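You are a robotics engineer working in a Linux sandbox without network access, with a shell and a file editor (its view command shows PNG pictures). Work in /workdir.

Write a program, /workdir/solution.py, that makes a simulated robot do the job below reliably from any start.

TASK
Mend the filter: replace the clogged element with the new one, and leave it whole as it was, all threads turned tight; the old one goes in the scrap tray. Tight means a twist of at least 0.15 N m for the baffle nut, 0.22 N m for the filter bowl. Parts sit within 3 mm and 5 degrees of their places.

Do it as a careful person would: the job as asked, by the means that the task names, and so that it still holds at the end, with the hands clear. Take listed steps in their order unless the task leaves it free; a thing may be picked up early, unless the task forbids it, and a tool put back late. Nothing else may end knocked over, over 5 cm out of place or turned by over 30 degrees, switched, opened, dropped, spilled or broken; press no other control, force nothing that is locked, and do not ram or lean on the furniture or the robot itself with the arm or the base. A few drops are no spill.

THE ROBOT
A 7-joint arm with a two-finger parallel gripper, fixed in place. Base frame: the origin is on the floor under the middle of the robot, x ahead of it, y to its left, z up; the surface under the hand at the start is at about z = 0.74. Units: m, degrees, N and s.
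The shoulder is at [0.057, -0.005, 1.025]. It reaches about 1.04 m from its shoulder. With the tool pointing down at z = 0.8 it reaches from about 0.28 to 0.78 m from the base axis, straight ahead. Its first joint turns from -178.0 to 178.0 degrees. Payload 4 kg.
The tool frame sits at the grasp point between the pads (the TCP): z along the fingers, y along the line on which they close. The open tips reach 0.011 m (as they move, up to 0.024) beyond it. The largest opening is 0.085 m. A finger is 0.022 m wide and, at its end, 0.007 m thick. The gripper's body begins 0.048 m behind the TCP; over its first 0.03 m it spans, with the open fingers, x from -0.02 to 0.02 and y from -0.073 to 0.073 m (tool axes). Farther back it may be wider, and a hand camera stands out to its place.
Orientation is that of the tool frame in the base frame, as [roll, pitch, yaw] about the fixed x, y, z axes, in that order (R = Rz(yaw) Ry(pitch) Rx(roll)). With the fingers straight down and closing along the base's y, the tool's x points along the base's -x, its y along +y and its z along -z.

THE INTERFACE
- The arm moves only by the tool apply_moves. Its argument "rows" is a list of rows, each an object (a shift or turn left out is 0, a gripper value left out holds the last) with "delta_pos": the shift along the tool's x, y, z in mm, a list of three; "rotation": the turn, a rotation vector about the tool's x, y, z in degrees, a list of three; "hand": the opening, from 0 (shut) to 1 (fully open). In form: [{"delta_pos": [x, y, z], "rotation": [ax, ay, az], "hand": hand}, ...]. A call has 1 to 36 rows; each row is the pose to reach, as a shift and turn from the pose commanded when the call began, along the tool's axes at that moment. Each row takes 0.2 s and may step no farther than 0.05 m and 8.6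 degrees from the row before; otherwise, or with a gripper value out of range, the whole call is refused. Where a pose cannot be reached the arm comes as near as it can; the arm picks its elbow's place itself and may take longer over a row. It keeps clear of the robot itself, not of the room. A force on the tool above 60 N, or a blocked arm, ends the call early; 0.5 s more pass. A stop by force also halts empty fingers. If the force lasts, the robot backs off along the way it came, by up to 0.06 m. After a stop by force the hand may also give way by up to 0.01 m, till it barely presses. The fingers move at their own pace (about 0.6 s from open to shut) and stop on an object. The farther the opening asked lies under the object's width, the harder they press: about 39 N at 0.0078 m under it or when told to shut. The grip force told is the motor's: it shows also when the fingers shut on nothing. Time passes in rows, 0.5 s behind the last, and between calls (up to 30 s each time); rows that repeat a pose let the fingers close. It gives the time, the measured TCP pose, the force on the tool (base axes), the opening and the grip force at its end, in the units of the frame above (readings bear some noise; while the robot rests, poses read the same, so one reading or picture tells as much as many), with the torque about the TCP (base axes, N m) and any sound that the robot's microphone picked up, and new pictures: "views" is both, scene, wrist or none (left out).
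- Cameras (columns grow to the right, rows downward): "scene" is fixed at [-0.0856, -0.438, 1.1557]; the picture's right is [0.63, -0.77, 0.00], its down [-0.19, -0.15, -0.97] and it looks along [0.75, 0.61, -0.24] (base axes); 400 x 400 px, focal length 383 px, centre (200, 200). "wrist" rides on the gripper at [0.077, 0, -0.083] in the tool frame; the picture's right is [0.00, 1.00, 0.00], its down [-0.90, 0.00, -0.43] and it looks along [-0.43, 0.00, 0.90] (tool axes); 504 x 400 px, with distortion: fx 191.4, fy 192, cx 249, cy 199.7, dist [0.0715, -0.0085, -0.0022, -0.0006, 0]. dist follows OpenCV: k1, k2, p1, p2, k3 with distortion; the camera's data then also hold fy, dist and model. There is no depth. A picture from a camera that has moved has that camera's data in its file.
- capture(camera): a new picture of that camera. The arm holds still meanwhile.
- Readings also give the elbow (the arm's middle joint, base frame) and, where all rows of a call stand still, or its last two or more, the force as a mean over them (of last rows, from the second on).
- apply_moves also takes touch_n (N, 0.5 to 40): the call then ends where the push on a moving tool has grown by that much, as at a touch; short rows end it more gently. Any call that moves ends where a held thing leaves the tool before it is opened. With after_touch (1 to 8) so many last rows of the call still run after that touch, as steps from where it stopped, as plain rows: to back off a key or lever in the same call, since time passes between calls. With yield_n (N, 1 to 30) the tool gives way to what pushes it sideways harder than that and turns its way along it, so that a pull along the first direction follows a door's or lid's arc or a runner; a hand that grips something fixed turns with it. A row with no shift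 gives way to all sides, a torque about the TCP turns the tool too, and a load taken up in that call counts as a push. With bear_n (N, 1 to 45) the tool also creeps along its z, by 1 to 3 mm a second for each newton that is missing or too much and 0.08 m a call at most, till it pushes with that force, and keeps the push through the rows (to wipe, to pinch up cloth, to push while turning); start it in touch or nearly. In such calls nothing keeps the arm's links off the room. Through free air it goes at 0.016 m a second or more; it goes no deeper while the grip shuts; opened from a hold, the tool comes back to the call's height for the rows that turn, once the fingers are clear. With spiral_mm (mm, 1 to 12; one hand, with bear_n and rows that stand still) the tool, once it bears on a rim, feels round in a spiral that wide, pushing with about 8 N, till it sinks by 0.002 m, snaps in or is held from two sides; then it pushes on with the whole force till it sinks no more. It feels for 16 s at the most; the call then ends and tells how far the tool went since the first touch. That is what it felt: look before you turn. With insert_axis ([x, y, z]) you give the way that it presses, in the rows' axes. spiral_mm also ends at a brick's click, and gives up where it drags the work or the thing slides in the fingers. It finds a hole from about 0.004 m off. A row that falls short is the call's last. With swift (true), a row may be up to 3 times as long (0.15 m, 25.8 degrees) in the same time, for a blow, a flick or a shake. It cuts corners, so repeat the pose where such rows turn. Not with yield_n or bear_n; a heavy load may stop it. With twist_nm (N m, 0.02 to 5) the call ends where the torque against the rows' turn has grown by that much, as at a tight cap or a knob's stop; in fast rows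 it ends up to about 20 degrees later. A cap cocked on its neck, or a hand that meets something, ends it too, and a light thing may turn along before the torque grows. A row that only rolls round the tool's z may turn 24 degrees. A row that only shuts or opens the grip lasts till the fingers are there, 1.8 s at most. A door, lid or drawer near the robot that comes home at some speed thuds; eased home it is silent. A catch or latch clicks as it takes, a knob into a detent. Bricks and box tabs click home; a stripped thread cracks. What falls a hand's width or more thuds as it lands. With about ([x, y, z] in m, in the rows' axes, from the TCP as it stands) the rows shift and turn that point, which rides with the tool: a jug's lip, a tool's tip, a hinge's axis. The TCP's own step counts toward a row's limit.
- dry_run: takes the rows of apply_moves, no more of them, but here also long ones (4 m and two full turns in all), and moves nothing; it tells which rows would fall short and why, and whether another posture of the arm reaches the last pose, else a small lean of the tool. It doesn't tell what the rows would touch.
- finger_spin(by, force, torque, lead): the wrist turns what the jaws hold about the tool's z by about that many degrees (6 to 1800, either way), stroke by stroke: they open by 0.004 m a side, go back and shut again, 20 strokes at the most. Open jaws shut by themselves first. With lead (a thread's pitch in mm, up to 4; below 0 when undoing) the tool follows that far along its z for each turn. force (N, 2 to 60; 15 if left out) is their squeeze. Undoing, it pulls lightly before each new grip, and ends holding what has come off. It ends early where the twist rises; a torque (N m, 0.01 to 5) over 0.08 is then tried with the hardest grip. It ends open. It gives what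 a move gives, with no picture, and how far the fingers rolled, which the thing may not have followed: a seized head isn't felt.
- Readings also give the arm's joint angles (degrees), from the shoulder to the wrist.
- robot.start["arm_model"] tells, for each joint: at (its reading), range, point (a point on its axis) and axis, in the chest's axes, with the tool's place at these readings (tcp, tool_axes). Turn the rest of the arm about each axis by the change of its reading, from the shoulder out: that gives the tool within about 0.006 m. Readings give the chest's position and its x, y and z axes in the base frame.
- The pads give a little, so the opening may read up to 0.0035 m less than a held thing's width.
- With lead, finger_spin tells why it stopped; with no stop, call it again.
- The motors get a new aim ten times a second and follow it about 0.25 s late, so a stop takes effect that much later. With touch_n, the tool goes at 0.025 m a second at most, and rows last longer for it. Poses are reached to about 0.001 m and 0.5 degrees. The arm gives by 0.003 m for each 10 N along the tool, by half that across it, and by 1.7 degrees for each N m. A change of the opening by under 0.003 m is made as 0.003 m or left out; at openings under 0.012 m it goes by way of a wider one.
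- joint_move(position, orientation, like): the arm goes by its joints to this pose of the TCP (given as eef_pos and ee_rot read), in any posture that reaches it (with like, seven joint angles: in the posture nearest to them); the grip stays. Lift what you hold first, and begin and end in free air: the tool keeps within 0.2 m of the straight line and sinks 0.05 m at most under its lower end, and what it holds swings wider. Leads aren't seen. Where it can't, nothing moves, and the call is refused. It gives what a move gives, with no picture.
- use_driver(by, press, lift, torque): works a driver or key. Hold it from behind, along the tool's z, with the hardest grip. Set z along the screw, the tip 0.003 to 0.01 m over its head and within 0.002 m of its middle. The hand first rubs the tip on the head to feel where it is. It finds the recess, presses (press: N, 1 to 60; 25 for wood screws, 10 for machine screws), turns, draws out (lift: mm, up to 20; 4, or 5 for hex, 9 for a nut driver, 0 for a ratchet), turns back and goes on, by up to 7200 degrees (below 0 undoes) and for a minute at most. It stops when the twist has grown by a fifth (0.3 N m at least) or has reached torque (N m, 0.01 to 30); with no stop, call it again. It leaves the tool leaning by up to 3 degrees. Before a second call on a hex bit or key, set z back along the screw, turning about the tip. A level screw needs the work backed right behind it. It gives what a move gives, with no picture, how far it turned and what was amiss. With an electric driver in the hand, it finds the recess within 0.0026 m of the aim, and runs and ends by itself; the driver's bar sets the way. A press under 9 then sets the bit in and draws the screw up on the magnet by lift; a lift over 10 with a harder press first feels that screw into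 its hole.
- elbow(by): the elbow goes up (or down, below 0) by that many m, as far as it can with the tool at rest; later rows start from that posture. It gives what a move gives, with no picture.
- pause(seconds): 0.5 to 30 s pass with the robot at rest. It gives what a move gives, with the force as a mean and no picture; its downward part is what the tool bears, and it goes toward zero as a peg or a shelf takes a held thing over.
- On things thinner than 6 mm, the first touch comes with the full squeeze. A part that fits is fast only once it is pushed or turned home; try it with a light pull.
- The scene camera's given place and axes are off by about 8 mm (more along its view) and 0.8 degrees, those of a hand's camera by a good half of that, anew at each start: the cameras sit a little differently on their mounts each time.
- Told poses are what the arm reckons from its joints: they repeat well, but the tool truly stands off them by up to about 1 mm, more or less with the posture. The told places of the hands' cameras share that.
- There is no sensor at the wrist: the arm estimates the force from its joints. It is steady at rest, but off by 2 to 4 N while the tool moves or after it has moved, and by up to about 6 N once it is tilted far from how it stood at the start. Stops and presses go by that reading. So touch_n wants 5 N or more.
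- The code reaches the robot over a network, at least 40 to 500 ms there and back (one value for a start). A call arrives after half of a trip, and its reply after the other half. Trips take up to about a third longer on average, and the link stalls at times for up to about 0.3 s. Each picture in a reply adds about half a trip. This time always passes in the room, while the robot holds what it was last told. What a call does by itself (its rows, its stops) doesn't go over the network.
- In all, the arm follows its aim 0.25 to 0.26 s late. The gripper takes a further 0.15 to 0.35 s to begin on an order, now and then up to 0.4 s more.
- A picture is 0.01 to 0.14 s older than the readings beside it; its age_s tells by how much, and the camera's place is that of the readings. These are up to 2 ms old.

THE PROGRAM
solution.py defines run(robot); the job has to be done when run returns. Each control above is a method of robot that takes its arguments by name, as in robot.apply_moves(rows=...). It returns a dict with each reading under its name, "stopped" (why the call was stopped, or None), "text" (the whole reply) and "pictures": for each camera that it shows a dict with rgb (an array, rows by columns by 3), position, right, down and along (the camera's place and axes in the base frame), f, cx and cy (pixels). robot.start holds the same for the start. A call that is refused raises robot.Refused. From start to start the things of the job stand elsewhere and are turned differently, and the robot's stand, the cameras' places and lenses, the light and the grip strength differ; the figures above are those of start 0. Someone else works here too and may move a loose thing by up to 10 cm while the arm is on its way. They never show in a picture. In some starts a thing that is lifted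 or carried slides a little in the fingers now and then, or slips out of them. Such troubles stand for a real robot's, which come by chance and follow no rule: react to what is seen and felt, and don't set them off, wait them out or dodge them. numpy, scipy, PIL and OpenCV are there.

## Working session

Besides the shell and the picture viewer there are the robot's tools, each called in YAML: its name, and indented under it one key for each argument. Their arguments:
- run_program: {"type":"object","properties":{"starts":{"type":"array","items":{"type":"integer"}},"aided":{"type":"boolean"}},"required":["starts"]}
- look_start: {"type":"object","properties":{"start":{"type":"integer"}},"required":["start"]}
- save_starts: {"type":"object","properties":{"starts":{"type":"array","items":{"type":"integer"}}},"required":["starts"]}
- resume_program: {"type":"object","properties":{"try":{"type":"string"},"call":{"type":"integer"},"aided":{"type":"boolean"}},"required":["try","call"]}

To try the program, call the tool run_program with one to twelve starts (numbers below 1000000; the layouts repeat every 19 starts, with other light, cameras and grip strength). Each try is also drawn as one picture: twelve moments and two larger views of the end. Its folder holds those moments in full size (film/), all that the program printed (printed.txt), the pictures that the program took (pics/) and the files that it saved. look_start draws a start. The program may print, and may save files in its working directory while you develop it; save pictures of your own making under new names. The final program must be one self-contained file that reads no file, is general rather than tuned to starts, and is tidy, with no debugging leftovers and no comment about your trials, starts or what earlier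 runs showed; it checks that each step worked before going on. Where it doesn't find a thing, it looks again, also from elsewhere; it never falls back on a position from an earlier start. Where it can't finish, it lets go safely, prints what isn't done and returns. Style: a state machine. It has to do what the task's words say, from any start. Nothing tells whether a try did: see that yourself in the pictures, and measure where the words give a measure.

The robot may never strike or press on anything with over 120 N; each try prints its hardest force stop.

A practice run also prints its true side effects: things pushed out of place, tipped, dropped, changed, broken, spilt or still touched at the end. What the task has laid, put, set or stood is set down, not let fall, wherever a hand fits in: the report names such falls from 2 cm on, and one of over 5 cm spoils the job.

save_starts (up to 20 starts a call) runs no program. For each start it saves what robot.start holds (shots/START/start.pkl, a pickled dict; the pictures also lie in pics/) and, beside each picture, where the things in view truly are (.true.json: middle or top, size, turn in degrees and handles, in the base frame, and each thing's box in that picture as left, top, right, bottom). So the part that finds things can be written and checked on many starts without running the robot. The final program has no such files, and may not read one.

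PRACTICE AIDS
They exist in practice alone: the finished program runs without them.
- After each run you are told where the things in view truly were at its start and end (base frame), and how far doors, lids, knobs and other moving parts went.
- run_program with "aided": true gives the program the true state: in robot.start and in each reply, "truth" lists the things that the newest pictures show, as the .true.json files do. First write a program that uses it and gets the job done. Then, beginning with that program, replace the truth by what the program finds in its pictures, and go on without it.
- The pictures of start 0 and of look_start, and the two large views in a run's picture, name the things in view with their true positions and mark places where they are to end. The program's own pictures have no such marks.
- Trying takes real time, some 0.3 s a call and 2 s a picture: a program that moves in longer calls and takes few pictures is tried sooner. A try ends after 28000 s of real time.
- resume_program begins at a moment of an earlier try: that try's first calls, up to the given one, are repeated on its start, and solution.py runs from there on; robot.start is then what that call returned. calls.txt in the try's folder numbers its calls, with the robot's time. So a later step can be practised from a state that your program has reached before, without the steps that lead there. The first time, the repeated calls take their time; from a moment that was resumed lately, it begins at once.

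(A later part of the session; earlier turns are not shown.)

```bash
cd /workdir; awk '$1>=153 && $1<=250 || /^>>>/' runs/026_start401/log.txt | cut -c1-210 | grep -v "fingers<" | head -90
```

```text
>>> REHEARSED DROP filter bowl at [0.5186, -0.0483, 0.968] axis [ 0.519 -0.047]
>>> take the bowl off: the filter bowl slipped out of the fingers
>>> REHEARSED DROP filter bowl at [0.5187, -0.0471, 0.9683] axis [ 0.519 -0.047]
>>> take the bowl off: the filter bowl slipped out of the fingers
>>> REHEARSED DROP clogged element at [0.5404, -0.0086, 0.9267] axis [ 0.519 -0.047]
153 372 travel<look_at<locate [540.2, -8.7, 925.6, 85.2, 0.2, -0.0] F[1.5, 0.6, -1.9] Tz0.11 op0.0291 g0.0 j[-82, 89, 56, 84, 41] 
>>> scrap the old element: the clogged element slipped out of the fingers
155 375 let_go [540.2, -8.5, 960.9, 85.2, 0.2, -0.0] F[-1.2, -1.4, -1.7] Tz-0.19 op0.0512 g0.1 j[-84, 85, 54, 88, 43] 
157 378 travel<look_at<locate [539.8, -8.5, 880.3, 88.9, 0.1, 0.2] F[0.4, 1.1, 0.1] Tz-0.06 op0.0853 g0.1 j[-80, 92, 60, 80, 42] 
158 378 look<look_at<locate [539.8, -8.5, 880.3, 88.9, 0.1, 0.2] SHOT21 {'element': ([0.544, 0.245, 0.765], 0), 'baffle ': ([0.508, 0.086, 0.75], 0), 'filter ': ([0.56, -0.169, 0.793], 0), 'clogged': ([0.707, 0
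159 387 travel<look_at<locate [669.9, 117.8, 960.3, -51.5, -12.3, -5.1] F[0.7, -1.0, -0.9] Tz0.06 op0.0853 g0.1 j[-45, 54, 47, 88, -88] 
160 389 travel<look_at<locate [683.4, 131.8, 942.4, -67.2, -13.9, -6.1] F[3.1, 0.0, 0.6] Tz-0.13 op0.0853 g0.1 j[-40, 51, 46, 86, -103] 
161 389 look<look_at<locate [683.4, 131.8, 942.4, -67.2, -13.9, -6.1] SHOT22 {'element': ([0.544, 0.245, 0.765], 0), 'baffle ': ([0.508, 0.086, 0.75], 0), 'filter ': ([0.56, -0.169, 0.793], 0), 'clogged': ([0.7
162 391 travel<look_at<locate [625.0, 154.0, 865.2, -59.7, -0.0, 0.0] F[-0.6, 0.2, -0.4] Tz0.04 op0.0853 g0.0 j[-49, 69, 41, 72, -101] 
163 391 look<look_at<locate [625.0, 154.0, 865.2, -59.7, -0.0, 0.0] SHOT23 {'element': ([0.544, 0.245, 0.765], 0), 'baffle ': ([0.508, 0.086, 0.75], 0), 'filter ': ([0.56, -0.169, 0.793], 0), 'clogged': ([0.707
165 397 travel<pick<scrap [687.9, 168.9, 799.5, -75.4, -53.6, -13.7] F[0.8, 0.9, -1.7] Tz-0.06 op0.0853 g0.2 j[-19, 34, 67, 98, -125] 
166 398 trim<pick<scrap [689.3, 168.1, 800.8, -75.1, -53.0, -14.4] F[1.7, 1.4, -0.6] Tz-0.31 op0.0853 g0.1 j[-19, 36, 67, 97, -126] 
167 399 trim<pick<scrap [688.6, 168.8, 800.2, -75.6, -53.1, -13.9] F[0.7, 2.5, -0.6] Tz-0.18 op0.0853 g0.1 j[-19, 35, 67, 98, -125] 
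168 399 look<pick<scrap [688.6, 168.8, 800.2, -75.6, -53.1, -13.9] SHOT24 {'element': ([0.544, 0.245, 0.765], 0), 'baffle ': ([0.508, 0.086, 0.75], 0), 'filter ': ([0.56, -0.169, 0.793], 0), 'clogged': ([0.707,
169 402 travel<pick<scrap [689.2, 168.1, 920.4, -75.6, -53.1, -13.9] F[3.3, 0.2, -1.3] Tz-0.48 op0.0853 g0.1 j[-17, 34, 65, 103, -117] 
170 403 travel<pick<scrap [690.4, 161.8, 799.9, -76.1, -53.4, -13.1] F[2.7, 0.6, -1.8] Tz-0.24 op0.0853 g0.1 j[-17, 34, 65, 98, -125] 
171 403 look<pick<scrap [690.4, 161.8, 799.9, -76.1, -53.4, -13.1] SHOT25 {'element': ([0.544, 0.245, 0.765], 0), 'baffle ': ([0.508, 0.086, 0.75], 0), 'filter ': ([0.56, -0.169, 0.793], 0), 'clogged': ([0.707,
173 407 pick<scrap [696.8, 134.8, 780.9, -76.1, -53.4, -13.1] F[1.0, 4.6, -0.6] Tz-0.14 op0.0533 g0.9 j[-17, 38, 66, 94, -127] 
174 408 pick<scrap [700.1, 119.9, 769.5, -76.1, -53.3, -13.1] F[0.8, 1.2, -0.8] Tz-0.06 op0.0533 g0.1 j[-18, 40, 68, 92, -128] ["stopped in row 6: the force on the tool changed by as much as was asked; the comm
>>> scrap the old element: a move ended early (stopped in row 6: the force on the tool changed by as much as was asked; the commanded pose now lies on the row's line, as far along as the tool got)
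176 412 let_go [681.8, 191.6, 821.4, -76.0, -53.3, -13.1] F[1.0, 1.5, -2.4] Tz-0.14 op0.0751 g0.0 j[-18, 28, 65, 102, -122] 
178 414 travel<look_at<locate [682.5, 191.3, 883.7, -76.1, -53.3, -13.2] F[2.1, 1.6, -2.4] Tz-0.42 op0.0853 g0.0 j[-17, 28, 64, 105, -118] 
179 418 travel<look_at<locate [689.8, 112.3, 866.1, -52.1, -12.1, -9.4] F[1.3, 1.0, 0.0] Tz-0.22 op0.0853 g0.1 j[-40, 64, 51, 72, -95] 
180 418 look<look_at<locate [689.8, 112.3, 866.1, -52.1, -12.1, -9.4] SHOT26 {'element': ([0.544, 0.245, 0.765], 0), 'baffle ': ([0.508, 0.086, 0.75], 0), 'filter ': ([0.56, -0.169, 0.793], 0), 'clogged': ([0.7
181 420 travel<look_at<locate [689.4, 113.2, 974.4, -52.1, -12.0, -9.5] F[1.5, 0.8, -0.4] Tz-0.21 op0.0853 g0.0 j[-42, 54, 47, 84, -87] 
182 428 travel<look_at<locate [704.4, 76.2, 997.7, 86.7, -3.5, -2.6] F[0.4, 1.6, -3.4] Tz-0.1 op0.0853 g0.0 j[-65, 36, 57, 100, 61] 
183 433 travel<look_at<locate [710.5, 61.7, 899.3, 140.7, -0.0, -0.2] F[1.7, -1.9, -1.2] Tz-0.08 op0.0853 g0.1 j[-71, 45, 62, 93, 112] 
184 433 look<look_at<locate [710.5, 61.7, 899.3, 140.7, -0.0, -0.2] SHOT27 {'element': ([0.544, 0.245, 0.765], 0), 'baffle ': ([0.508, 0.086, 0.75], 0), 'filter ': ([0.56, -0.169, 0.793], 0), 'clogged': ([0.708
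185 435 travel<look_at<locate [709.6, 61.8, 958.7, 140.7, -0.0, -0.2] F[0.4, 0.0, -1.6] Tz-0.23 op0.0853 g0.0 j[-70, 37, 60, 99, 116] 
186 437 travel<look_at<locate [625.0, 151.1, 865.9, 135.3, 0.1, 0.0] F[0.1, -0.9, -1.4] Tz-0.02 op0.0853 g0.0 j[-70, 69, 59, 82, 86] 
187 437 look<look_at<locate [625.0, 151.1, 865.9, 135.3, 0.1, 0.0] SHOT28 {'element': ([0.544, 0.245, 0.765], 0), 'baffle ': ([0.508, 0.086, 0.75], 0), 'filter ': ([0.56, -0.169, 0.793], 0), 'clogged': ([0.708,
188 445 travel<look_at<locate [631.2, 136.2, 885.5, -106.7, 0.0, -0.2] F[1.5, -0.1, -3.4] Tz-0.04 op0.0853 g0.1 j[-24, 68, 19, 68, -132] 
189 445 look<look_at<locate [631.2, 136.2, 885.5, -106.7, 0.0, -0.2] SHOT29 {'element': ([0.544, 0.245, 0.765], 0), 'baffle ': ([0.508, 0.086, 0.75], 0), 'filter ': ([0.56, -0.169, 0.793], 0), 'clogged': ([0.70
191 450 travel<pick<scrap [689.5, 112.1, 818.3, -68.5, -32.7, -12.8] F[1.3, 1.1, -1.0] Tz-0.04 op0.0853 g0.0 j[-11, 62, 48, 71, -118] 
192 451 trim<pick<scrap [690.3, 113.2, 818.3, -69.0, -32.8, -12.6] F[-0.7, 0.4, -0.4] Tz0.04 op0.0853 g0.1 j[-11, 61, 48, 71, -118] 
193 451 look<pick<scrap [690.3, 113.2, 818.3, -69.0, -32.8, -12.6] SHOT30 {'element': ([0.544, 0.245, 0.765], 0), 'baffle ': ([0.508, 0.086, 0.75], 0), 'filter ': ([0.56, -0.169, 0.793], 0), 'clogged': ([0.708,
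195 454 pick<scrap [697.9, 96.8, 797.3, -69.1, -32.8, -12.4] F[0.3, 3.4, 9.9] Tz-0.41 op0.0541 g3.0 j[-10, 61, 48, 69, -118] 
196 455 pick<scrap [700.6, 92.7, 796.5, -69.2, -33.2, -12.2] F[2.3, 1.5, 0.2] Tz-0.2 op0.0536 g0.4 j[-10, 61, 48, 69, -117] ["stopped in row 3: the force on the tool changed by as much as was asked; the command
>>> scrap the old element: a move ended early (stopped in row 3: the force on the tool changed by as much as was asked; the commanded pose now lies on the row's line, as far along as the tool got)
198 459 let_go [682.3, 141.3, 869.3, -69.1, -33.1, -12.4] F[3.3, 1.2, -1.1] Tz-0.43 op0.0757 g0.0 j[-10, 57, 45, 78, -114] 
200 461 travel<look_at<locate [682.8, 141.0, 882.7, -69.1, -33.1, -12.4] F[0.4, 2.8, -1.2] Tz-0.18 op0.0853 g0.1 j[-10, 56, 44, 79, -113] 
201 463 travel<look_at<locate [696.2, 97.4, 912.9, -69.7, -13.7, -5.3] F[0.6, 0.5, -1.4] Tz0.01 op0.0853 g0.1 j[-21, 53, 32, 78, -98] 
202 463 look<look_at<locate [696.2, 97.4, 912.9, -69.7, -13.7, -5.3] SHOT31 {'element': ([0.544, 0.245, 0.765], 0), 'baffle ': ([0.508, 0.086, 0.75], 0), 'filter ': ([0.56, -0.169, 0.793], 0), 'clogged': ([0.71
203 465 travel<look_at<locate [696.5, 97.3, 959.2, -69.7, -13.7, -5.4] F[1.0, -0.7, -0.3] Tz-0.06 op0.0853 g0.0 j[-21, 47, 31, 85, -95] 
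204 472 travel<look_at<locate [692.3, 23.9, 894.6, 49.7, 11.4, -9.7] F[1.0, 1.4, -1.1] Tz-0.14 op0.0853 g0.1 j[-56, 69, 38, 63, 27] 
205 472 look<look_at<locate [692.3, 23.9, 894.6, 49.7, 11.4, -9.7] SHOT32 {'element': ([0.544, 0.245, 0.765], 0), 'baffle ': ([0.508, 0.086, 0.75], 0), 'filter ': ([0.56, -0.169, 0.793], 0), 'clogged': ([0.713,
206 474 travel<look_at<locate [692.1, 24.0, 950.2, 49.7, 11.4, -9.7] F[1.1, -1.3, -2.2] Tz0.01 op0.0853 g0.0 j[-59, 64, 37, 70, 28] 
207 476 travel<look_at<locate [632.0, 134.5, 863.7, 43.5, 0.2, -0.2] F[2.3, 1.1, -1.4] Tz-0.12 op0.0853 g0.0 j[-48, 69, 40, 72, 5] 
208 476 look<look_at<locate [632.0, 134.5, 863.7, 43.5, 0.2, -0.2] SHOT33 {'element': ([0.544, 0.245, 0.765], 0), 'baffle ': ([0.508, 0.086, 0.75], 0), 'filter ': ([0.56, -0.169, 0.793], 0), 'clogged': ([0.713,
209 481 travel<look_at<locate [640.2, 123.8, 883.7, 147.2, 0.4, -0.1] F[0.4, 0.5, -0.7] Tz-0.08 op0.0853 g0.0 j[-67, 66, 55, 83, 103] 
210 481 look<look_at<locate [640.2, 123.8, 883.7, 147.2, 0.4, -0.1] SHOT34 {'element': ([0.544, 0.245, 0.765], 0), 'baffle ': ([0.508, 0.086, 0.75], 0), 'filter ': ([0.56, -0.169, 0.793], 0), 'clogged': ([0.713
212 483 travel<pick<scrap [640.5, 123.8, 909.6, 147.2, 0.4, -0.1] F[-0.5, 0.2, -2.7] Tz-0.04 op0.0853 g0.0 j[-69, 63, 55, 86, 104] 
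213 491 travel<pick<scrap [673.6, 116.1, 938.8, 3.9, -24.5, -10.1] F[1.6, 1.0, -0.6] Tz-0.17 op0.0853 g0.1 j[-32, 58, 51, 84, -39] 
214 497 travel<pick<scrap [689.7, 112.9, 816.1, -67.8, -36.9, -15.2] F[0.2, -1.1, -1.4] Tz0.04 op0.0853 g0.0 j[-14, 63, 55, 73, -122] 
215 498 trim<pick<scrap [690.5, 113.5, 817.4, -68.3, -37.0, -14.9] F[1.3, 0.4, -2.0] Tz-0.24 op0.0853 g0.0 j[-14, 62, 55, 74, -122] 
216 498 look<pick<scrap [690.5, 113.5, 817.4, -68.3, -37.0, -14.9] SHOT35 {'element': ([0.544, 0.245, 0.765], 0), 'baffle ': ([0.508, 0.086, 0.75], 0), 'filter ': ([0.56, -0.169, 0.793], 0), 'clogged': ([0.713,
218 501 pick<scrap [699.2, 94.5, 793.9, -68.4, -37.1, -14.8] F[2.0, 2.0, 4.2] Tz-0.33 op0.0536 g1.2 j[-13, 62, 56, 71, -122] 
219 503 pick<scrap [702.6, 86.6, 783.0, -68.3, -37.1, -14.9] F[3.1, 2.1, 1.3] Tz-0.28 op0.0533 g0.7 j[-12, 62, 56, 70, -122] ["stopped in row 5: the force on the tool changed by as much as was asked; the comman
>>> scrap the old element: a move ended early (stopped in row 5: the force on the tool changed by as much as was asked; the commanded pose now lies on the row's line, as far along as the tool got)
221 506 let_go [680.0, 140.7, 849.5, -68.3, -37.0, -14.9] F[1.3, 1.9, -0.4] Tz-0.16 op0.0751 g0.2 j[-13, 60, 52, 78, -120] 
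223 508 travel<look_at<locate [679.8, 139.6, 895.4, -68.2, -37.0, -15.0] F[3.9, 2.5, -1.2] Tz-0.51 op0.0853 g0.0 j[-15, 58, 52, 82, -117] 
224 511 travel<look_at<locate [698.8, 95.1, 922.7, -70.2, -14.2, -5.1] F[-0.4, 2.0, -2.3] Tz-0.03 op0.0853 g0.0 j[-25, 50, 35, 81, -98] 
225 511 look<look_at<locate [698.8, 95.1, 922.7, -70.2, -14.2, -5.1] SHOT36 {'element': ([0.544, 0.245, 0.765], 0), 'baffle ': ([0.508, 0.086, 0.75], 0), 'filter ': ([0.56, -0.169, 0.793], 0), 'clogged': ([0.68
226 513 travel<look_at<locate [698.4, 96.2, 961.8, -70.2, -14.2, -5.2] F[0.5, 1.9, -0.6] Tz-0.15 op0.0853 g0.1 j[-24, 46, 34, 86, -96] 
227 521 travel<look_at<locate [687.4, 15.6, 937.3, 61.5, -0.2, 0.2] F[1.2, 2.0, -1.3] Tz0.0 op0.0853 g0.1 j[-53, 49, 43, 88, 40] 
228 521 look<look_at<locate [687.4, 15.6, 937.3, 61.5, -0.2, 0.2] SHOT37 {'element': ([0.544, 0.245, 0.765], 0), 'baffle ': ([0.508, 0.086, 0.75], 0), 'filter ': ([0.56, -0.169, 0.793], 0), 'clogged': ([0.686, 
229 523 travel<look_at<locate [686.9, 15.3, 958.4, 61.5, -0.3, 0.1] F[-0.7, -1.2, -2.3] Tz-0.07 op0.0853 g0.1 j[-53, 46, 42, 91, 41] 
230 525 travel<look_at<locate [639.4, 124.0, 862.8, 57.5, -0.2, 0.2] F[0.0, -0.1, -1.2] Tz0.05 op0.0853 g0.0 j[-52, 67, 44, 75, 18] 
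231 525 look<look_at<locate [639.4, 124.0, 862.8, 57.5, -0.2, 0.2] SHOT38 {'element': ([0.544, 0.245, 0.765], 0), 'baffle ': ([0.508, 0.086, 0.75], 0), 'filter ': ([0.56, -0.169, 0.793], 0), 'clogged': ([0.686,
232 529 travel<look_at<locate [638.4, 100.2, 882.8, 144.9, 0.2, -0.0] F[1.3, 1.0, -2.2] Tz-0.27 op0.0853 g0.0 j[-68, 67, 56, 83, 102] 
233 529 look<look_at<locate [638.4, 100.2, 882.8, 144.9, 0.2, -0.0] SHOT39 {'element': ([0.544, 0.245, 0.765], 0), 'baffle ': ([0.508, 0.086, 0.75], 0), 'filter ': ([0.56, -0.169, 0.793], 0), 'clogged': ([0.686
235 538 travel<pick<scrap [664.9, 63.1, 921.9, 4.2, -21.5, -6.3] F[0.7, 2.0, -1.8] Tz-0.12 op0.0853 g0.0 j[-36, 63, 50, 82, -34] 
236 544 travel<pick<scrap [678.5, 43.2, 815.7, -73.8, -33.6, -9.8] F[1.7, 1.6, -1.2] Tz-0.31 op0.0853 g0.0 j[-13, 68, 51, 69, -121] 
237 545 trim<pick<scrap [680.4, 43.1, 818.4, -73.8, -33.6, -9.8] F[2.1, 1.2, -1.8] Tz-0.3 op0.0853 g0.1 j[-14, 68, 51, 69, -121] 
238 546 trim<pick<scrap [679.7, 42.4, 818.4, -74.3, -33.7, -9.5] F[1.8, 1.7, -1.6] Tz-0.28 op0.0853 g0.0 j[-13, 68, 50, 69, -121] 
239 546 look<pick<scrap [679.7, 42.4, 818.4, -74.3, -33.7, -9.5] SHOT40 {'element': ([0.544, 0.245, 0.765], 0), 'baffle ': ([0.508, 0.086, 0.75], 0), 'filter ': ([0.56, -0.169, 0.793], 0), 'clogged': ([0.686, 0
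241 549 pick<scrap [683.3, 23.9, 789.1, -74.3, -33.7, -9.5] F[0.1, 0.3, -1.5] Tz-0.03 op0.0533 g0.0 j[-14, 69, 53, 66, -122] 
242 551 pick<scrap [687.3, 10.8, 768.4, -74.3, -33.7, -9.5] F[1.2, 2.3, 1.3] Tz-0.21 op0.0533 g0.1 j[-12, 69, 53, 64, -123] 
243 552 trim<pick<scrap [688.8, 11.1, 770.0, -73.8, -33.6, -9.8] F[0.9, 0.3, 0.4] Tz-0.19 op0.0533 g0.1 j[-13, 69, 54, 64, -122] 
244 554 trim<pick<scrap [687.9, 10.8, 768.1, -74.3, -33.7, -9.5] F[1.2, 0.2, 0.4] Tz0.0 op0.0533 g0.1 j[-12, 69, 53, 64, -123] 
246 558 travel<look_at<locate [688.2, 11.2, 830.9, -74.3, -33.7, -9.5] F[2.0, -0.3, -1.4] Tz-0.22 op0.0299 g42.5 j[-14, 68, 52, 69, -118] 
247 562 travel<look_at<locate [639.7, 101.2, 865.0, -80.3, 0.1, -0.2] F[-0.1, -0.3, -2.5] Tz-0.16 op0.0299 g42.6 j[-33, 69, 27, 67, -108] 
248 562 look<look_at<locate [639.7, 101.2, 865.0, -80.3, 0.1, -0.2] SHOT41 {'element': ([0.544, 0.245, 0.765], 0), 'baffle ': ([0.508, 0.086, 0.75], 0), 'filter ': ([0.56, -0.169, 0.793], 0), 'clogged': ([0.637
249 566 travel<scrap [639.2, 91.6, 818.9, -95.4, -30.2, 2.9] F[-0.1, 0.5, -2.5] Tz0.07 op0.0299 g42.9 j[-14, 57, 38, 82, -133] 
250 566 look<scrap [639.2, 91.6, 818.9, -95.4, -30.2, 2.9] SHOT42 {'element': ([0.544, 0.245, 0.765], 0), 'baffle ': ([0.508, 0.086, 0.75], 0), 'filter ': ([0.56, -0.169, 0.793], 0), 'clogged': ([0.639, 0.097, 
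```

```bash
cd /workdir; awk '$1>=175 && $1<=290' runs/026_start404/log.txt | cut -c1-230 | grep -v "fingers<" | head -100
```

```text
175 409 travel<put_on<install [614.3, -90.3, 935.4, 21.6, -0.1, -0.1] F[-1.6, -0.4, 1.2] Tz0.07 op0.0292 g0.1 j[23, 71, -16, 72, 42] 
177 411 let_go [614.6, -89.3, 959.9, 21.6, -0.0, -0.2] F[-0.8, -2.0, 1.1] Tz0.04 op0.0512 g0.2 j[25, 69, -16, 75, 42] 
179 415 travel<look_at<locate [614.1, -89.9, 930.4, 95.5, -0.1, -0.1] F[-0.7, -0.8, 1.8] Tz-0.1 op0.0852 g0.0 j[6, 72, -4, 69, 108] 
180 415 look<look_at<locate [614.1, -89.9, 930.4, 95.5, -0.1, -0.1] SHOT30 {'element': ([0.234, 0.128, 0.015], 90), 'baffle ': ([0.674, 0.01, 0.75], 0), 'filter ': ([0.62, -0.23, 0.793], 0)}
181 422 travel<look_at<locate [599.5, -49.4, 939.4, -140.3, 0.1, 0.1] F[-2.0, -3.1, 0.7] Tz0.0 op0.0852 g0.1 j[63, 77, -42, 80, -104] 
182 422 look<look_at<locate [599.5, -49.4, 939.4, -140.3, 0.1, 0.1] SHOT31 {'element': ([0.234, 0.128, 0.015], 90), 'baffle ': ([0.674, 0.01, 0.75], 0), 'filter ': ([0.62, -0.23, 0.793], 0), 'clogged': ([0.662, 0.178, 0.759], 90)}
184 427 travel<pick<install [540.5, -54.2, 817.7, -176.3, 2.1, -34.7] F[-2.8, -3.2, 4.9] Tz0.35 op0.0852 g0.1 j[57, 133, -117, 49, -58] 
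185 428 trim<pick<install [540.2, -54.9, 818.1, -175.9, 2.7, -35.1] F[-2.4, -2.3, 3.2] Tz0.18 op0.0852 g0.1 j[57, 134, -117, 50, -57] 
186 428 look<pick<install [540.2, -54.9, 818.1, -175.9, 2.7, -35.1] SHOT32 {'element': ([0.234, 0.128, 0.015], 90), 'baffle ': ([0.674, 0.01, 0.75], 0), 'filter ': ([0.62, -0.23, 0.793], 0), 'clogged': ([0.662, 0.178, 0.759], 90)}
188 430 let_go [488.2, -58.5, 891.4, -175.9, 2.7, -35.1] F[-1.4, -1.1, 2.7] Tz0.09 op0.0852 g0.1 j[63, 139, -101, 39, -62] 
190 439 travel<look_at<locate [545.4, -54.4, 880.3, -34.4, 1.1, -16.8] F[-3.1, -1.4, 1.7] Tz-0.04 op0.0852 g0.1 j[54, 112, -53, 42, 22] 
191 447 travel<look_at<locate [598.3, -50.5, 869.6, 99.6, -0.2, -0.0] F[-1.1, -0.8, 2.6] Tz0.01 op0.0852 g0.0 j[25, 82, -19, 60, 119] 
192 447 look<look_at<locate [598.3, -50.5, 869.6, 99.6, -0.2, -0.0] SHOT33 {'element': ([0.234, 0.128, 0.015], 90), 'baffle ': ([0.674, 0.01, 0.75], 0), 'filter ': ([0.62, -0.23, 0.793], 0)}
193 448 travel<look_at<locate [598.5, -50.2, 880.5, 99.5, -0.2, -0.0] F[-1.0, -2.9, 0.7] Tz-0.09 op0.0852 g0.1 j[25, 81, -18, 62, 119] 
194 455 travel<look_at<locate [607.8, -73.5, 964.9, -142.7, -0.1, 0.0] F[-0.6, -1.6, -0.4] Tz-0.04 op0.0852 g0.1 j[80, 71, -54, 93, -99] 
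195 455 look<look_at<locate [607.8, -73.5, 964.9, -142.7, -0.1, 0.0] SHOT34 {'element': ([0.234, 0.128, 0.015], 90), 'baffle ': ([0.674, 0.01, 0.75], 0), 'filter ': ([0.62, -0.23, 0.793], 0)}
196 460 travel<look_at<locate [601.7, -145.2, 939.7, -30.1, -0.2, 0.1] F[-1.8, -0.8, 1.8] Tz0.04 op0.0852 g0.0 j[56, 72, -38, 80, 11] 
197 460 look<look_at<locate [601.7, -145.2, 939.7, -30.1, -0.2, 0.1] SHOT35 {'element': ([0.234, 0.128, 0.015], 90), 'baffle ': ([0.674, 0.01, 0.75], 0), 'filter ': ([0.62, -0.23, 0.793], 0), 'clogged': ([0.662, 0.178, 0.759], 90)
199 469 travel<pick<install [549.5, -144.3, 843.0, -167.0, -1.4, -31.5] F[-1.6, -0.9, 2.0] Tz0.17 op0.0852 g0.0 j[65, 124, -99, 52, -58] 
200 470 travel<pick<install [543.9, -143.9, 817.9, -182.3, -1.7, -35.2] F[-2.5, -1.2, 3.9] Tz0.16 op0.0852 g0.0 j[61, 129, -113, 55, -61] 
201 471 trim<pick<install [544.1, -144.0, 818.2, -182.4, -1.4, -34.9] F[-2.1, -1.2, 3.1] Tz0.02 op0.0852 g0.0 j[61, 129, -112, 55, -62] 
202 471 look<pick<install [544.1, -144.0, 818.2, -182.4, -1.4, -34.9] SHOT36 {'element': ([0.234, 0.128, 0.015], 90), 'baffle ': ([0.674, 0.01, 0.75], 0), 'filter ': ([0.62, -0.23, 0.793], 0), 'clogged': ([0.662, 0.178, 0.759], 90
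204 474 let_go [492.1, -142.0, 892.3, -182.3, -1.2, -34.9] F[-2.4, -1.3, 1.4] Tz0.12 op0.0852 g0.0 j[71, 134, -96, 50, -66] 
206 482 travel<look_at<locate [548.9, -143.5, 906.3, -42.0, -0.4, -16.7] F[-2.7, -1.6, 2.3] Tz0.19 op0.0852 g0.1 j[61, 106, -54, 52, 23] 
207 490 travel<look_at<locate [602.2, -146.2, 920.3, 90.3, 0.1, 0.2] F[-0.3, -0.2, 1.3] Tz0.0 op0.0852 g0.0 j[32, 73, -22, 71, 121] 
208 490 look<look_at<locate [602.2, -146.2, 920.3, 90.3, 0.1, 0.2] SHOT37 {'element': ([0.234, 0.128, 0.015], 90), 'baffle ': ([0.674, 0.01, 0.75], 0), 'filter ': ([0.62, -0.23, 0.793], 0)}
209 498 travel<look_at<locate [613.7, -88.0, 992.6, -143.7, 0.1, 0.2] F[-2.0, -2.0, 0.5] Tz0.03 op0.0852 g0.0 j[83, 66, -55, 98, -100] 
210 498 look<look_at<locate [613.7, -88.0, 992.6, -143.7, 0.1, 0.2] SHOT38 {'element': ([0.234, 0.128, 0.015], 90), 'baffle ': ([0.674, 0.01, 0.75], 0), 'filter ': ([0.62, -0.23, 0.793], 0), 'clogged': ([0.662, 0.178, 0.759], 90)}
211 502 travel<look_at<locate [591.1, -146.2, 900.8, -30.2, -0.1, 0.2] F[-0.6, -1.3, 1.3] Tz0.02 op0.0852 g0.1 j[59, 78, -43, 76, 16] 
212 502 look<look_at<locate [591.1, -146.2, 900.8, -30.2, -0.1, 0.2] SHOT39 {'element': ([0.234, 0.128, 0.015], 90), 'baffle ': ([0.674, 0.01, 0.75], 0), 'filter ': ([0.62, -0.23, 0.793], 0), 'clogged': ([0.662, 0.178, 0.759], 90)
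214 506 travel<pick<install [579.3, -146.2, 830.5, -0.1, 0.3, 0.1] F[-1.1, -1.3, 3.0] Tz-0.03 op0.0852 g0.0 j[49, 85, -41, 64, 47] 
215 507 trim<pick<install [580.3, -145.9, 830.6, -0.6, -0.3, 0.1] F[-1.4, -1.7, 1.9] Tz-0.08 op0.0852 g0.0 j[50, 85, -41, 63, 46] 
216 507 look<pick<install [580.3, -145.9, 830.6, -0.6, -0.3, 0.1] SHOT40 {'element': ([0.234, 0.128, 0.015], 90), 'baffle ': ([0.674, 0.01, 0.75], 0), 'filter ': ([0.62, -0.23, 0.793], 0)}
217 508 travel<pick<install [579.8, -146.1, 877.4, -0.5, -0.3, 0.0] F[-1.2, -1.3, 0.3] Tz-0.05 op0.0852 g0.0 j[52, 82, -39, 69, 44] 
218 516 travel<pick<install [556.3, -145.6, 877.5, -139.7, 0.5, -27.4] F[-1.3, -0.9, 1.9] Tz0.14 op0.0852 g0.0 j[69, 117, -83, 54, -47] 
219 519 travel<pick<install [549.0, -146.4, 817.7, -178.2, 0.7, -35.1] F[-2.3, -1.8, 3.3] Tz0.22 op0.0852 g0.0 j[62, 127, -110, 58, -59] 
220 519 look<pick<install [549.0, -146.4, 817.7, -178.2, 0.7, -35.1] SHOT41 {'element': ([0.234, 0.128, 0.015], 90), 'baffle ': ([0.674, 0.01, 0.75], 0), 'filter ': ([0.62, -0.23, 0.793], 0), 'clogged': ([0.662, 0.178, 0.759], 90)
222 522 let_go [497.9, -147.3, 892.3, -178.4, 0.8, -35.0] F[-2.1, -1.8, 2.2] Tz0.17 op0.0852 g0.1 j[71, 132, -94, 54, -64] 
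224 530 travel<look_at<locate [556.4, -146.5, 906.3, -36.4, 0.7, -16.5] F[-2.4, -1.8, 0.6] Tz0.1 op0.0852 g0.1 j[62, 103, -55, 55, 30] 
225 538 travel<look_at<locate [608.0, -145.3, 920.1, 89.8, -0.0, -0.0] F[-0.6, -1.0, 0.2] Tz0.14 op0.0852 g0.1 j[35, 72, -25, 72, 122] 
226 538 look<look_at<locate [608.0, -145.3, 920.1, 89.8, -0.0, -0.0] SHOT42 {'element': ([0.234, 0.128, 0.015], 90), 'baffle ': ([0.674, 0.01, 0.75], 0), 'filter ': ([0.62, -0.23, 0.793], 0)}
227 545 travel<look_at<locate [599.9, -52.2, 940.0, -140.6, 0.1, -0.1] F[0.9, -2.3, -0.3] Tz0.04 op0.0852 g0.1 j[86, 77, -59, 93, -94] 
228 545 look<look_at<locate [599.9, -52.2, 940.0, -140.6, 0.1, -0.1] SHOT43 {'element': ([0.234, 0.128, 0.015], 90), 'baffle ': ([0.674, 0.01, 0.75], 0), 'filter ': ([0.62, -0.23, 0.793], 0), 'clogged': ([0.662, 0.178, 0.759], 90)
229 550 travel<look_at<locate [608.9, -145.7, 1030.9, -15.2, 0.0, 0.1] F[0.0, 0.0, 0.1] Tz-0.14 op0.0852 g0.0 j[62, 58, -39, 95, 23] 
230 550 look<look_at<locate [608.9, -145.7, 1030.9, -15.2, 0.0, 0.1] SHOT44 {'element': ([0.234, 0.128, 0.015], 90), 'baffle ': ([0.674, 0.01, 0.75], 0), 'filter ': ([0.62, -0.23, 0.793], 0), 'clogged': ([0.662, 0.178, 0.759], 90)
231 554 travel<look_at<locate [647.2, -149.3, 899.9, 105.7, 0.2, 0.3] F[-0.7, -1.2, 0.9] Tz-0.09 op0.0852 g0.1 j[33, 62, -26, 75, 136] 
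232 554 look<look_at<locate [647.2, -149.3, 899.9, 105.7, 0.2, 0.3] SHOT45 {'element': ([0.234, 0.128, 0.015], 90), 'baffle ': ([0.674, 0.01, 0.75], 0), 'filter ': ([0.62, -0.23, 0.793], 0)}
233 562 travel<look_at<locate [620.1, -89.7, 985.7, -129.1, 0.0, 0.0] F[0.5, -1.2, 0.0] Tz-0.02 op0.0852 g0.0 j[82, 65, -56, 98, -86] 
234 562 look<look_at<locate [620.1, -89.7, 985.7, -129.1, 0.0, 0.0] SHOT46 {'element': ([0.234, 0.128, 0.015], 90), 'baffle ': ([0.674, 0.01, 0.75], 0), 'filter ': ([0.62, -0.23, 0.793], 0), 'clogged': ([0.662, 0.178, 0.759], 90)}
235 566 travel<look_at<locate [602.0, -145.8, 940.1, -15.2, -0.1, 0.0] F[1.2, -0.8, 1.1] Tz0.05 op0.0852 g0.0 j[59, 72, -40, 81, 28] 
236 566 look<look_at<locate [602.0, -145.8, 940.1, -15.2, -0.1, 0.0] SHOT47 {'element': ([0.234, 0.128, 0.015], 90), 'baffle ': ([0.674, 0.01, 0.75], 0), 'filter ': ([0.62, -0.23, 0.793], 0), 'clogged': ([0.662, 0.178, 0.759], 90)
238 570 travel<pick<install [654.5, -146.1, 830.7, -0.6, -0.1, 0.0] F[-1.2, -0.9, 0.8] Tz0.0 op0.0852 g0.1 j[52, 66, -46, 74, 40] 
239 570 look<pick<install [654.5, -146.1, 830.7, -0.6, -0.1, 0.0] SHOT48 {'element': ([0.234, 0.128, 0.015], 90), 'baffle ': ([0.674, 0.01, 0.75], 0), 'filter ': ([0.62, -0.23, 0.793], 0)}
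241 573 pick<install [656.5, -138.3, 805.8, -0.4, 1.3, -0.0] F[-3.3, 8.2, 16.8] Tz-0.01 op0.0576 g7.8 j[50, 67, -47, 72, 40] 
242 574 pick<install [656.5, -143.9, 794.0, -0.8, 0.3, -0.1] F[-1.1, -1.3, 2.8] Tz-0.03 op0.0572 g0.0 j[50, 68, -47, 70, 40] ["stopped in row 4: the force on the tool changed by as much as was asked; the commanded pose now lies on
244 577 let_go [656.9, -142.6, 882.7, -0.8, 0.3, -0.1] F[0.0, -1.3, 0.1] Tz0.09 op0.0792 g0.0 j[53, 62, -43, 79, 37] 
246 582 travel<look_at<locate [638.5, -144.3, 917.9, 91.1, 0.0, -0.1] F[0.1, 0.2, -1.3] Tz-0.07 op0.0852 g0.0 j[34, 64, -25, 76, 121] 
247 582 look<look_at<locate [638.5, -144.3, 917.9, 91.1, 0.0, -0.1] SHOT49 {'element': ([0.234, 0.128, 0.015], 90), 'baffle ': ([0.674, 0.01, 0.75], 0), 'filter ': ([0.62, -0.23, 0.793], 0)}
248 589 travel<look_at<locate [623.1, -85.0, 990.9, -143.6, 0.2, 0.3] F[0.0, -1.6, 0.7] Tz-0.03 op0.0852 g0.1 j[83, 63, -56, 99, -102] 
249 589 look<look_at<locate [623.1, -85.0, 990.9, -143.6, 0.2, 0.3] SHOT50 {'element': ([0.234, 0.128, 0.015], 90), 'baffle ': ([0.674, 0.01, 0.75], 0), 'filter ': ([0.62, -0.23, 0.793], 0), 'clogged': ([0.662, 0.178, 0.759], 90)}
251 599 travel<pick<install [903.6, -145.5, 1055.9, -2.8, 3.4, -37.5] F[-3.3, -1.5, 2.7] Tz0.06 op0.0852 g0.1 j[59, 16, -70, 74, 18] 
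252 601 travel<pick<install [921.6, -149.7, 830.7, 5.0, 3.4, -39.8] F[-3.2, -1.5, 2.0] Tz0.02 op0.0852 g0.1 j[52, 44, -82, 49, 53] 
253 602 trim<pick<install [922.3, -152.1, 833.2, 4.9, 3.3, -39.8] F[-2.9, 1.0, 2.1] Tz-0.11 op0.0852 g0.0 j[52, 44, -82, 50, 53] 
254 602 look<pick<install [922.3, -152.1, 833.2, 4.9, 3.3, -39.8] SHOT51 {'element': ([0.234, 0.128, 0.015], 90), 'filter ': ([0.62, -0.23, 0.793], 0)}
256 605 let_go [864.5, -157.4, 902.0, 4.9, 3.3, -39.8] F[-2.9, -1.1, 1.8] Tz0.06 op0.0852 g0.0 j[52, 61, -82, 52, 62] 
258 607 travel<look_at<locate [864.8, -158.2, 977.9, 4.9, 3.3, -39.8] F[-3.3, -1.7, 1.9] Tz0.15 op0.0852 g0.1 j[56, 54, -76, 58, 54] 
259 610 travel<look_at<locate [860.6, -217.3, 886.0, 35.5, 26.5, -36.7] F[-1.4, -1.5, 1.0] Tz-0.07 op0.0852 g0.0 j[40, 27, -83, 75, 83] 
260 610 look<look_at<locate [860.6, -217.3, 886.0, 35.5, 26.5, -36.7] SHOT52 {'element': ([0.234, 0.128, 0.015], 90), 'baffle ': ([0.674, 0.01, 0.75], 0), 'filter ': ([0.62, -0.23, 0.793], 0)}
261 612 travel<look_at<locate [846.4, -157.4, 871.5, 21.1, 10.9, -27.9] F[-3.3, -3.7, 2.1] Tz0.1 op0.0852 g0.0 j[52, 44, -74, 69, 64] 
262 612 look<look_at<locate [846.4, -157.4, 871.5, 21.1, 10.9, -27.9] SHOT53 {'element': ([0.234, 0.128, 0.015], 90), 'filter ': ([0.62, -0.23, 0.793], 0)}
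264 614 travel<pick<install [846.2, -158.2, 893.1, 21.1, 10.9, -27.9] F[-3.4, 0.0, 1.4] Tz-0.16 op0.0852 g0.0 j[52, 42, -73, 70, 62] 
265 620 travel<pick<install [755.0, -116.9, 829.5, -68.8, 4.8, 1.5] F[-0.3, -0.3, -0.1] Tz-0.08 op0.0852 g0.2 j[61, 19, -62, 97, -49] 
266 620 look<pick<install [755.0, -116.9, 829.5, -68.8, 4.8, 1.5] SHOT54 {'element': ([0.234, 0.128, 0.015], 90), 'baffle ': ([0.674, 0.01, 0.75], 0), 'filter ': ([0.62, -0.23, 0.793], 0)}
268 623 pick<install [764.1, -119.2, 827.6, -68.8, 4.8, 1.5] F[-1.7, -1.5, 1.5] Tz-0.16 op0.0532 g0.1 j[61, 2, -65, 102, -58] ['out of reach, approached as far as the arm can: row 1 (row 1: joint 4 at its end (1 is at the shoulder
270 626 let_go [736.1, -120.0, 917.9, -68.8, 4.7, 1.5] F[-1.1, -1.0, 0.2] Tz0.01 op0.0752 g0.0 j[61, 18, -60, 104, -49] 
272 633 travel<look_at<locate [852.1, -149.3, 854.2, 21.4, 11.0, -27.9] F[-3.7, -0.6, 1.6] Tz-0.08 op0.0852 g0.2 j[48, 43, -72, 66, 64] 
273 633 look<look_at<locate [852.1, -149.3, 854.2, 21.4, 11.0, -27.9] SHOT55 {'element': ([0.234, 0.128, 0.015], 90), 'filter ': ([0.62, -0.23, 0.793], 0)}
274 635 travel<look_at<locate [808.1, -200.1, 948.1, 36.5, 18.0, -24.0] F[-0.6, -0.6, 0.6] Tz-0.11 op0.0852 g0.1 j[47, 28, -70, 85, 72] 
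275 635 look<look_at<locate [808.1, -200.1, 948.1, 36.5, 18.0, -24.0] SHOT56 {'element': ([0.234, 0.128, 0.015], 90), 'baffle ': ([0.674, 0.01, 0.75], 0), 'filter ': ([0.62, -0.23, 0.793], 0), 'clogged': ([0.662, 0.178, 0.759], 90
276 637 travel<look_at<locate [846.9, -157.3, 871.7, 21.3, 10.8, -28.0] F[-2.5, -1.7, 3.3] Tz-0.02 op0.0852 g0.0 j[49, 44, -72, 67, 64] 
277 637 look<look_at<locate [846.9, -157.3, 871.7, 21.3, 10.8, -28.0] SHOT57 {'element': ([0.234, 0.128, 0.015], 90), 'filter ': ([0.62, -0.23, 0.793], 0)}
279 644 travel<pick<install [768.8, -122.6, 830.9, -68.7, 0.1, 0.3] F[-1.1, -0.2, 1.9] Tz0.02 op0.0852 g0.1 j[62, 16, -60, 96, -51] 
280 644 look<pick<install [768.8, -122.6, 830.9, -68.7, 0.1, 0.3] SHOT58 {'element': ([0.234, 0.128, 0.015], 90), 'baffle ': ([0.674, 0.01, 0.75], 0), 'filter ': ([0.62, -0.23, 0.793], 0)}
281 647 travel<pick<install [767.5, -122.4, 830.7, -67.1, 0.1, 0.0] F[-0.8, -1.5, 0.1] Tz0.04 op0.0852 g0.0 j[60, 18, -58, 95, -49] 
282 648 trim<pick<install [768.9, -122.7, 830.2, -67.6, 0.1, 0.0] F[-0.5, -0.9, 0.9] Tz0.04 op0.0852 g0.0 j[60, 17, -58, 95, -50] 
283 648 look<pick<install [768.9, -122.7, 830.2, -67.6, 0.1, 0.0] SHOT59 {'element': ([0.234, 0.128, 0.015], 90), 'baffle ': ([0.674, 0.01, 0.75], 0), 'filter ': ([0.62, -0.23, 0.793], 0)}
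285 651 pick<install [777.6, -124.4, 827.9, -67.5, -0.1, -0.3] F[-1.5, 0.3, 1.4] Tz0.02 op0.0532 g0.1 j[59, 2, -59, 99, -57] ['out of reach, approached as far as the arm can: row 1 (row 1: joint 4 at its end (1 is at the shoulder)
287 654 let_go [750.4, -119.7, 917.8, -67.6, -0.1, -0.4] F[-1.0, -1.3, -0.7] Tz0.04 op0.0752 g0.1 j[60, 18, -56, 101, -49] 
289 661 travel<look_at<locate [853.6, -153.7, 854.2, 20.8, 10.7, -28.2] F[-4.5, -1.6, 1.3] Tz-0.04 op0.0852 g0.0 j[44, 43, -68, 64, 63] 
290 661 look<look_at<locate [853.6, -153.7, 854.2, 20.8, 10.7, -28.2] SHOT60 {'element': ([0.234, 0.128, 0.015], 90), 'baffle ': ([0.674, 0.01, 0.75], 0), 'filter ': ([0.62, -0.23, 0.793], 0)}
```

```bash
cd /workdir; for s in 026_start400 026_start403 026_start404 026_start405 026_start408 026_start409 022_start219; do echo == $s; awk '/clogged element slipped/{f=1} /locate<install|look_at<locate.*zzz/{ } f&&n<400{print; n++}' runs/$s/log.txt | awk '/pick<install/{exit} {print}' | grep -E "SHOT|close_on|lower|>>>" | sed -E "s/\{.*('clogged': [^)]*\)).*/\1/" | cut -c1-150 | head -14; done; cat runs/022_start219/printed.txt
```

```text
== 026_start400
>>> scrap the old element: the clogged element slipped out of the fingers
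119 311 look<look_at<locate [619.1, -38.6, 880.3, 85.7, 0.0, 0.3] SHOT17 'clogged': ([0.625, 0.082, 0.759], 90)
121 318 look<look_at<locate [627.7, 80.9, 903.5, -127.0, 0.2, -0.0] SHOT18 'clogged': ([0.625, 0.082, 0.759], 90)
123 320 look<look_at<locate [621.0, 78.3, 865.3, -127.0, 0.1, 0.0] SHOT19 'clogged': ([0.625, 0.082, 0.759], 90)
125 327 look<look_at<locate [701.2, -88.8, 879.5, 96.8, 0.1, 0.1] SHOT20 {'element': ([0.7, -0.088, 0.765], 0), 'baffle ': ([0.52, -0.03, 0.75], 0), '
== 026_start403
>>> scrap the old element: the clogged element slipped out of the fingers
158 384 look<look_at<locate [754.9, 54.8, 880.1, 79.6, -0.0, -0.1] SHOT25 'clogged': ([0.75, 0.036, 0.769], 0)
160 391 look<look_at<locate [749.4, 33.7, 904.0, -131.8, 0.4, -0.1] SHOT26 'clogged': ([0.75, 0.036, 0.769], 0)
162 394 look<look_at<locate [759.0, 73.4, 865.4, -129.0, 0.0, 0.0] SHOT27 'clogged': ([0.75, 0.036, 0.769], 0)
164 401 look<look_at<locate [582.0, 233.5, 879.5, 99.4, 0.0, -0.1] SHOT28 'clogged': ([0.75, 0.036, 0.769], 0)
== 026_start404
>>> scrap the old element: the clogged element slipped out of the fingers
146 351 look<look_at<locate [628.5, 146.4, 880.5, -0.5, 0.2, -0.1] SHOT21 'clogged': ([0.663, 0.179, 0.758], 90)
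148 356 look<look_at<locate [659.9, 177.8, 889.9, 121.3, 0.2, -0.3] SHOT22 'clogged': ([0.663, 0.179, 0.758], 90)
150 358 look<look_at<locate [618.0, 101.5, 865.4, 115.5, 0.3, -0.2] SHOT23 'clogged': ([0.663, 0.179, 0.758], 90)
152 365 look<look_at<locate [627.2, 147.0, 884.6, -120.6, 0.3, -0.1] SHOT24 'clogged': ([0.663, 0.179, 0.758], 90)
154 372 look<look_at<locate [596.8, 11.3, 879.7, 91.2, 0.2, -0.2] SHOT25 'clogged': ([0.663, 0.179, 0.758], 90)
== 026_start405
>>> scrap the old element: the clogged element slipped out of the fingers
150 406 look<look_at<locate [667.3, -47.2, 880.2, 85.5, 0.1, -0.0] SHOT20 'clogged': ([0.668, -0.048, 0.817], 0)
152 414 look<look_at<locate [667.9, -48.3, 950.4, -139.6, 0.1, -0.2] SHOT21 'clogged': ([0.668, -0.048, 0.817], 0)
158 430 fingers<close_on<grip_on_filter [668.1, -46.5, 840.6, 85.6, -0.2, 0.2] F[0.3, -1.4, 0.1] Tz0.07 op0.0301 g43.0 j[-46, 64, 41, 72, 66] 
>>> REHEARSED DROP clogged element at [0.6463, 0.0402, 0.8668] axis [ 0.668 -0.047]
>>> scrap the old element: the clogged element slipped out of the fingers
166 445 look<look_at<locate [646.7, 40.4, 880.5, 78.9, 0.1, -0.0] SHOT22 'clogged': ([0.635, 0.027, 0.774], 30)
168 453 look<look_at<locate [635.4, 25.1, 905.7, -132.3, -0.1, -0.3] SHOT23 'clogged': ([0.635, 0.027, 0.774], 30)
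170 456 look<look_at<locate [631.0, 107.9, 864.9, -124.5, 0.0, 0.0] SHOT24 'clogged': ([0.635, 0.027, 0.774], 30)
173 462 look<pick<scrap [640.7, 29.8, 860.3, 17.1, -0.3, -0.1] SHOT25 'clogged': ([0.635, 0.027, 0.774], 30)
177 470 fingers<close_on<pick [642.2, 28.5, 800.2, 17.1, -0.2, -0.2] F[0.0, -1.1, 0.5] Tz0.04 op0.029 g42.8 j[-32, 74, 30, 59, -6] 
180 476 look<look_at<locate [630.9, 107.1, 865.1, 10.7, -0.0, -0.4] SHOT26 'clogged': ([0.624, 0.106, 0.84], 31)
182 482 look<scrap [628.5, 115.3, 842.4, -64.0, -27.1, -13.1] SHOT27 'clogged': ([0.632, 0.109, 0.817], 1)
184 484 land<scrap [629.0, 115.2, 825.2, -64.0, -27.1, -13.1] SHOT28 'clogged': ([0.632, 0.109, 0.799], 1)
== 026_start408
>>> scrap the old element: the clogged element slipped out of the fingers
121 332 look<look_at<locate [580.6, 39.6, 880.1, 79.3, -0.0, -0.2] SHOT16 'clogged': ([0.58, 0.043, 0.769], 0)
123 334 look<look_at<locate [582.3, 39.1, 865.5, 79.3, -0.0, -0.2] SHOT17 'clogged': ([0.58, 0.043, 0.769], 0)
125 338 look<look_at<locate [640.5, 212.0, 880.0, 95.2, -0.1, -0.0] SHOT18 'clogged': ([0.58, 0.043, 0.769], 0)
== 026_start409
>>> scrap the old element: the clogged element slipped out of the fingers
138 327 look<look_at<locate [655.9, 91.4, 880.4, 83.8, 0.3, -0.0] SHOT20 'clogged': ([0.812, 0.117, 0.754], 90)
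140 334 look<look_at<locate [786.9, 140.7, 885.3, -35.9, -8.7, -12.1] SHOT21 'clogged': ([0.812, 0.117, 0.754], 90)
143 339 look<look_at<locate [633.5, 260.0, 865.7, -35.8, -0.1, 0.1] SHOT22 {'element': ([0.713, 0.122, 0.765], 0), 'baffle ': ([0.619, 0.103, 0.75], 0
148 349 look<pick<scrap [779.0, 91.5, 825.5, -140.9, 12.7, -15.6] SHOT23 'clogged': ([0.812, 0.117, 0.754], 90)
150 351 look<pick<scrap [777.1, 88.9, 825.4, -140.9, 12.7, -15.6] SHOT24 'clogged': ([0.812, 0.117, 0.754], 90)
155 358 fingers<close_on<pick [793.1, 101.2, 769.5, -140.4, 12.8, -15.5] F[-0.3, -0.3, 0.1] Tz0.2 op0.0291 g23.9 j[-3, 55, -13, 46, -135] 
158 366 look<look_at<locate [632.3, 257.5, 866.0, -110.7, 0.2, 0.0] SHOT25 'clogged': ([0.639, 0.274, 0.844], 70)
160 371 look<scrap [643.0, 244.4, 826.8, -50.6, 8.2, 6.1] SHOT26 'clogged': ([0.629, 0.261, 0.808], 80)
162 372 land<scrap [642.6, 244.4, 809.9, -50.6, 8.2, 6.1] SHOT27 'clogged': ([0.629, 0.261, 0.791], 80)
163 376 lower<land<scrap [643.0, 244.6, 781.1, -50.4, 8.4, 6.4] F[-2.1, 0.2, 2.0] Tz0.31 op0.0291 g24.0 j[-19, 55, 8, 67, -74] ["stopped in row 14: th
168 381 look<look_at<locate [631.5, 259.1, 878.1, -50.5, 0.1, -0.3] SHOT28 'clogged': ([0.629, 0.261, 0.759], 90)
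170 386 look<look_at<locate [632.2, 257.1, 905.4, 69.2, -0.1, -0.3] SHOT29 'clogged': ([0.629, 0.261, 0.759], 90)
172 388 look<look_at<locate [631.9, 259.8, 864.9, 69.2, -0.1, -0.3] SHOT30 'clogged': ([0.629, 0.261, 0.759], 90)
== 022_start219
>>> scrap the old element: the clogged element slipped out of the fingers
121 289 look<look_at<locate [656.1, 95.7, 880.1, 84.1, -0.0, -0.1] SHOT17 'clogged': ([0.722, 0.202, 0.755], 90)
123 295 look<look_at<locate [719.0, 206.2, 889.9, -117.6, -0.1, -0.2] SHOT18 'clogged': ([0.722, 0.202, 0.755], 90)
125 298 look<look_at<locate [632.9, 259.3, 864.8, -110.9, -0.1, -0.3] SHOT19 'clogged': ([0.722, 0.202, 0.755], 90)
129 314 look<pick<scrap [686.1, 233.5, 823.7, 139.1, -16.4, -19.0] SHOT20 'clogged': ([0.722, 0.202, 0.755], 90)
131 316 look<pick<scrap [691.2, 230.1, 823.7, 139.0, -16.5, -18.9] SHOT21 'clogged': ([0.722, 0.202, 0.755], 90)
135 323 fingers<close_on<pick [710.3, 212.8, 769.1, 139.1, -16.4, -19.0] F[-1.1, -0.3, 0.4] Tz0.15 op0.0299 g25.8 j[-38, 62, 68, 66, 76] 
138 326 look<look_at<locate [632.2, 259.2, 865.3, 144.2, -0.1, 0.1] SHOT22 'clogged': ([0.639, 0.254, 0.846], 65)
140 329 look<scrap [620.3, 274.7, 829.5, 129.6, -7.7, -6.2] SHOT23 'clogged': ([0.627, 0.266, 0.812], 75)
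142 331 _lower_logged<land<scrap [620.0, 274.9, 809.6, 129.6, -7.7, -6.2] SHOT24 'clogged': ([0.627, 0.266, 0.793], 75)
143 334 lower<_lower_logged<land [619.7, 275.2, 782.0, 129.6, -7.9, -6.4] F[-1.8, -3.2, 5.5] Tz0.01 op0.0299 g25.9 j[-44, 65, 54, 69, 69] 
148 340 look<look_at<locate [630.4, 261.2, 877.2, 129.7, -0.1, -0.2] SHOT25 'clogged': ([0.631, 0.268, 0.759], 90)
150 347 look<look_at<locate [631.1, 269.3, 906.7, -109.7, -0.0, -0.1] SHOT26 'clogged': ([0.631, 0.268, 0.759], 90)
152 349 look<look_at<locate [631.4, 261.2, 864.5, -110.5, -0.1, -0.1] SHOT27 'clogged': ([0.631, 0.268, 0.759], 90)
[116] scrap the old element: the clogged element slipped out of the fingers
[257] tighten the bowl: the filter bowl slipped out of the fingers
[310] The filter is mended.
```

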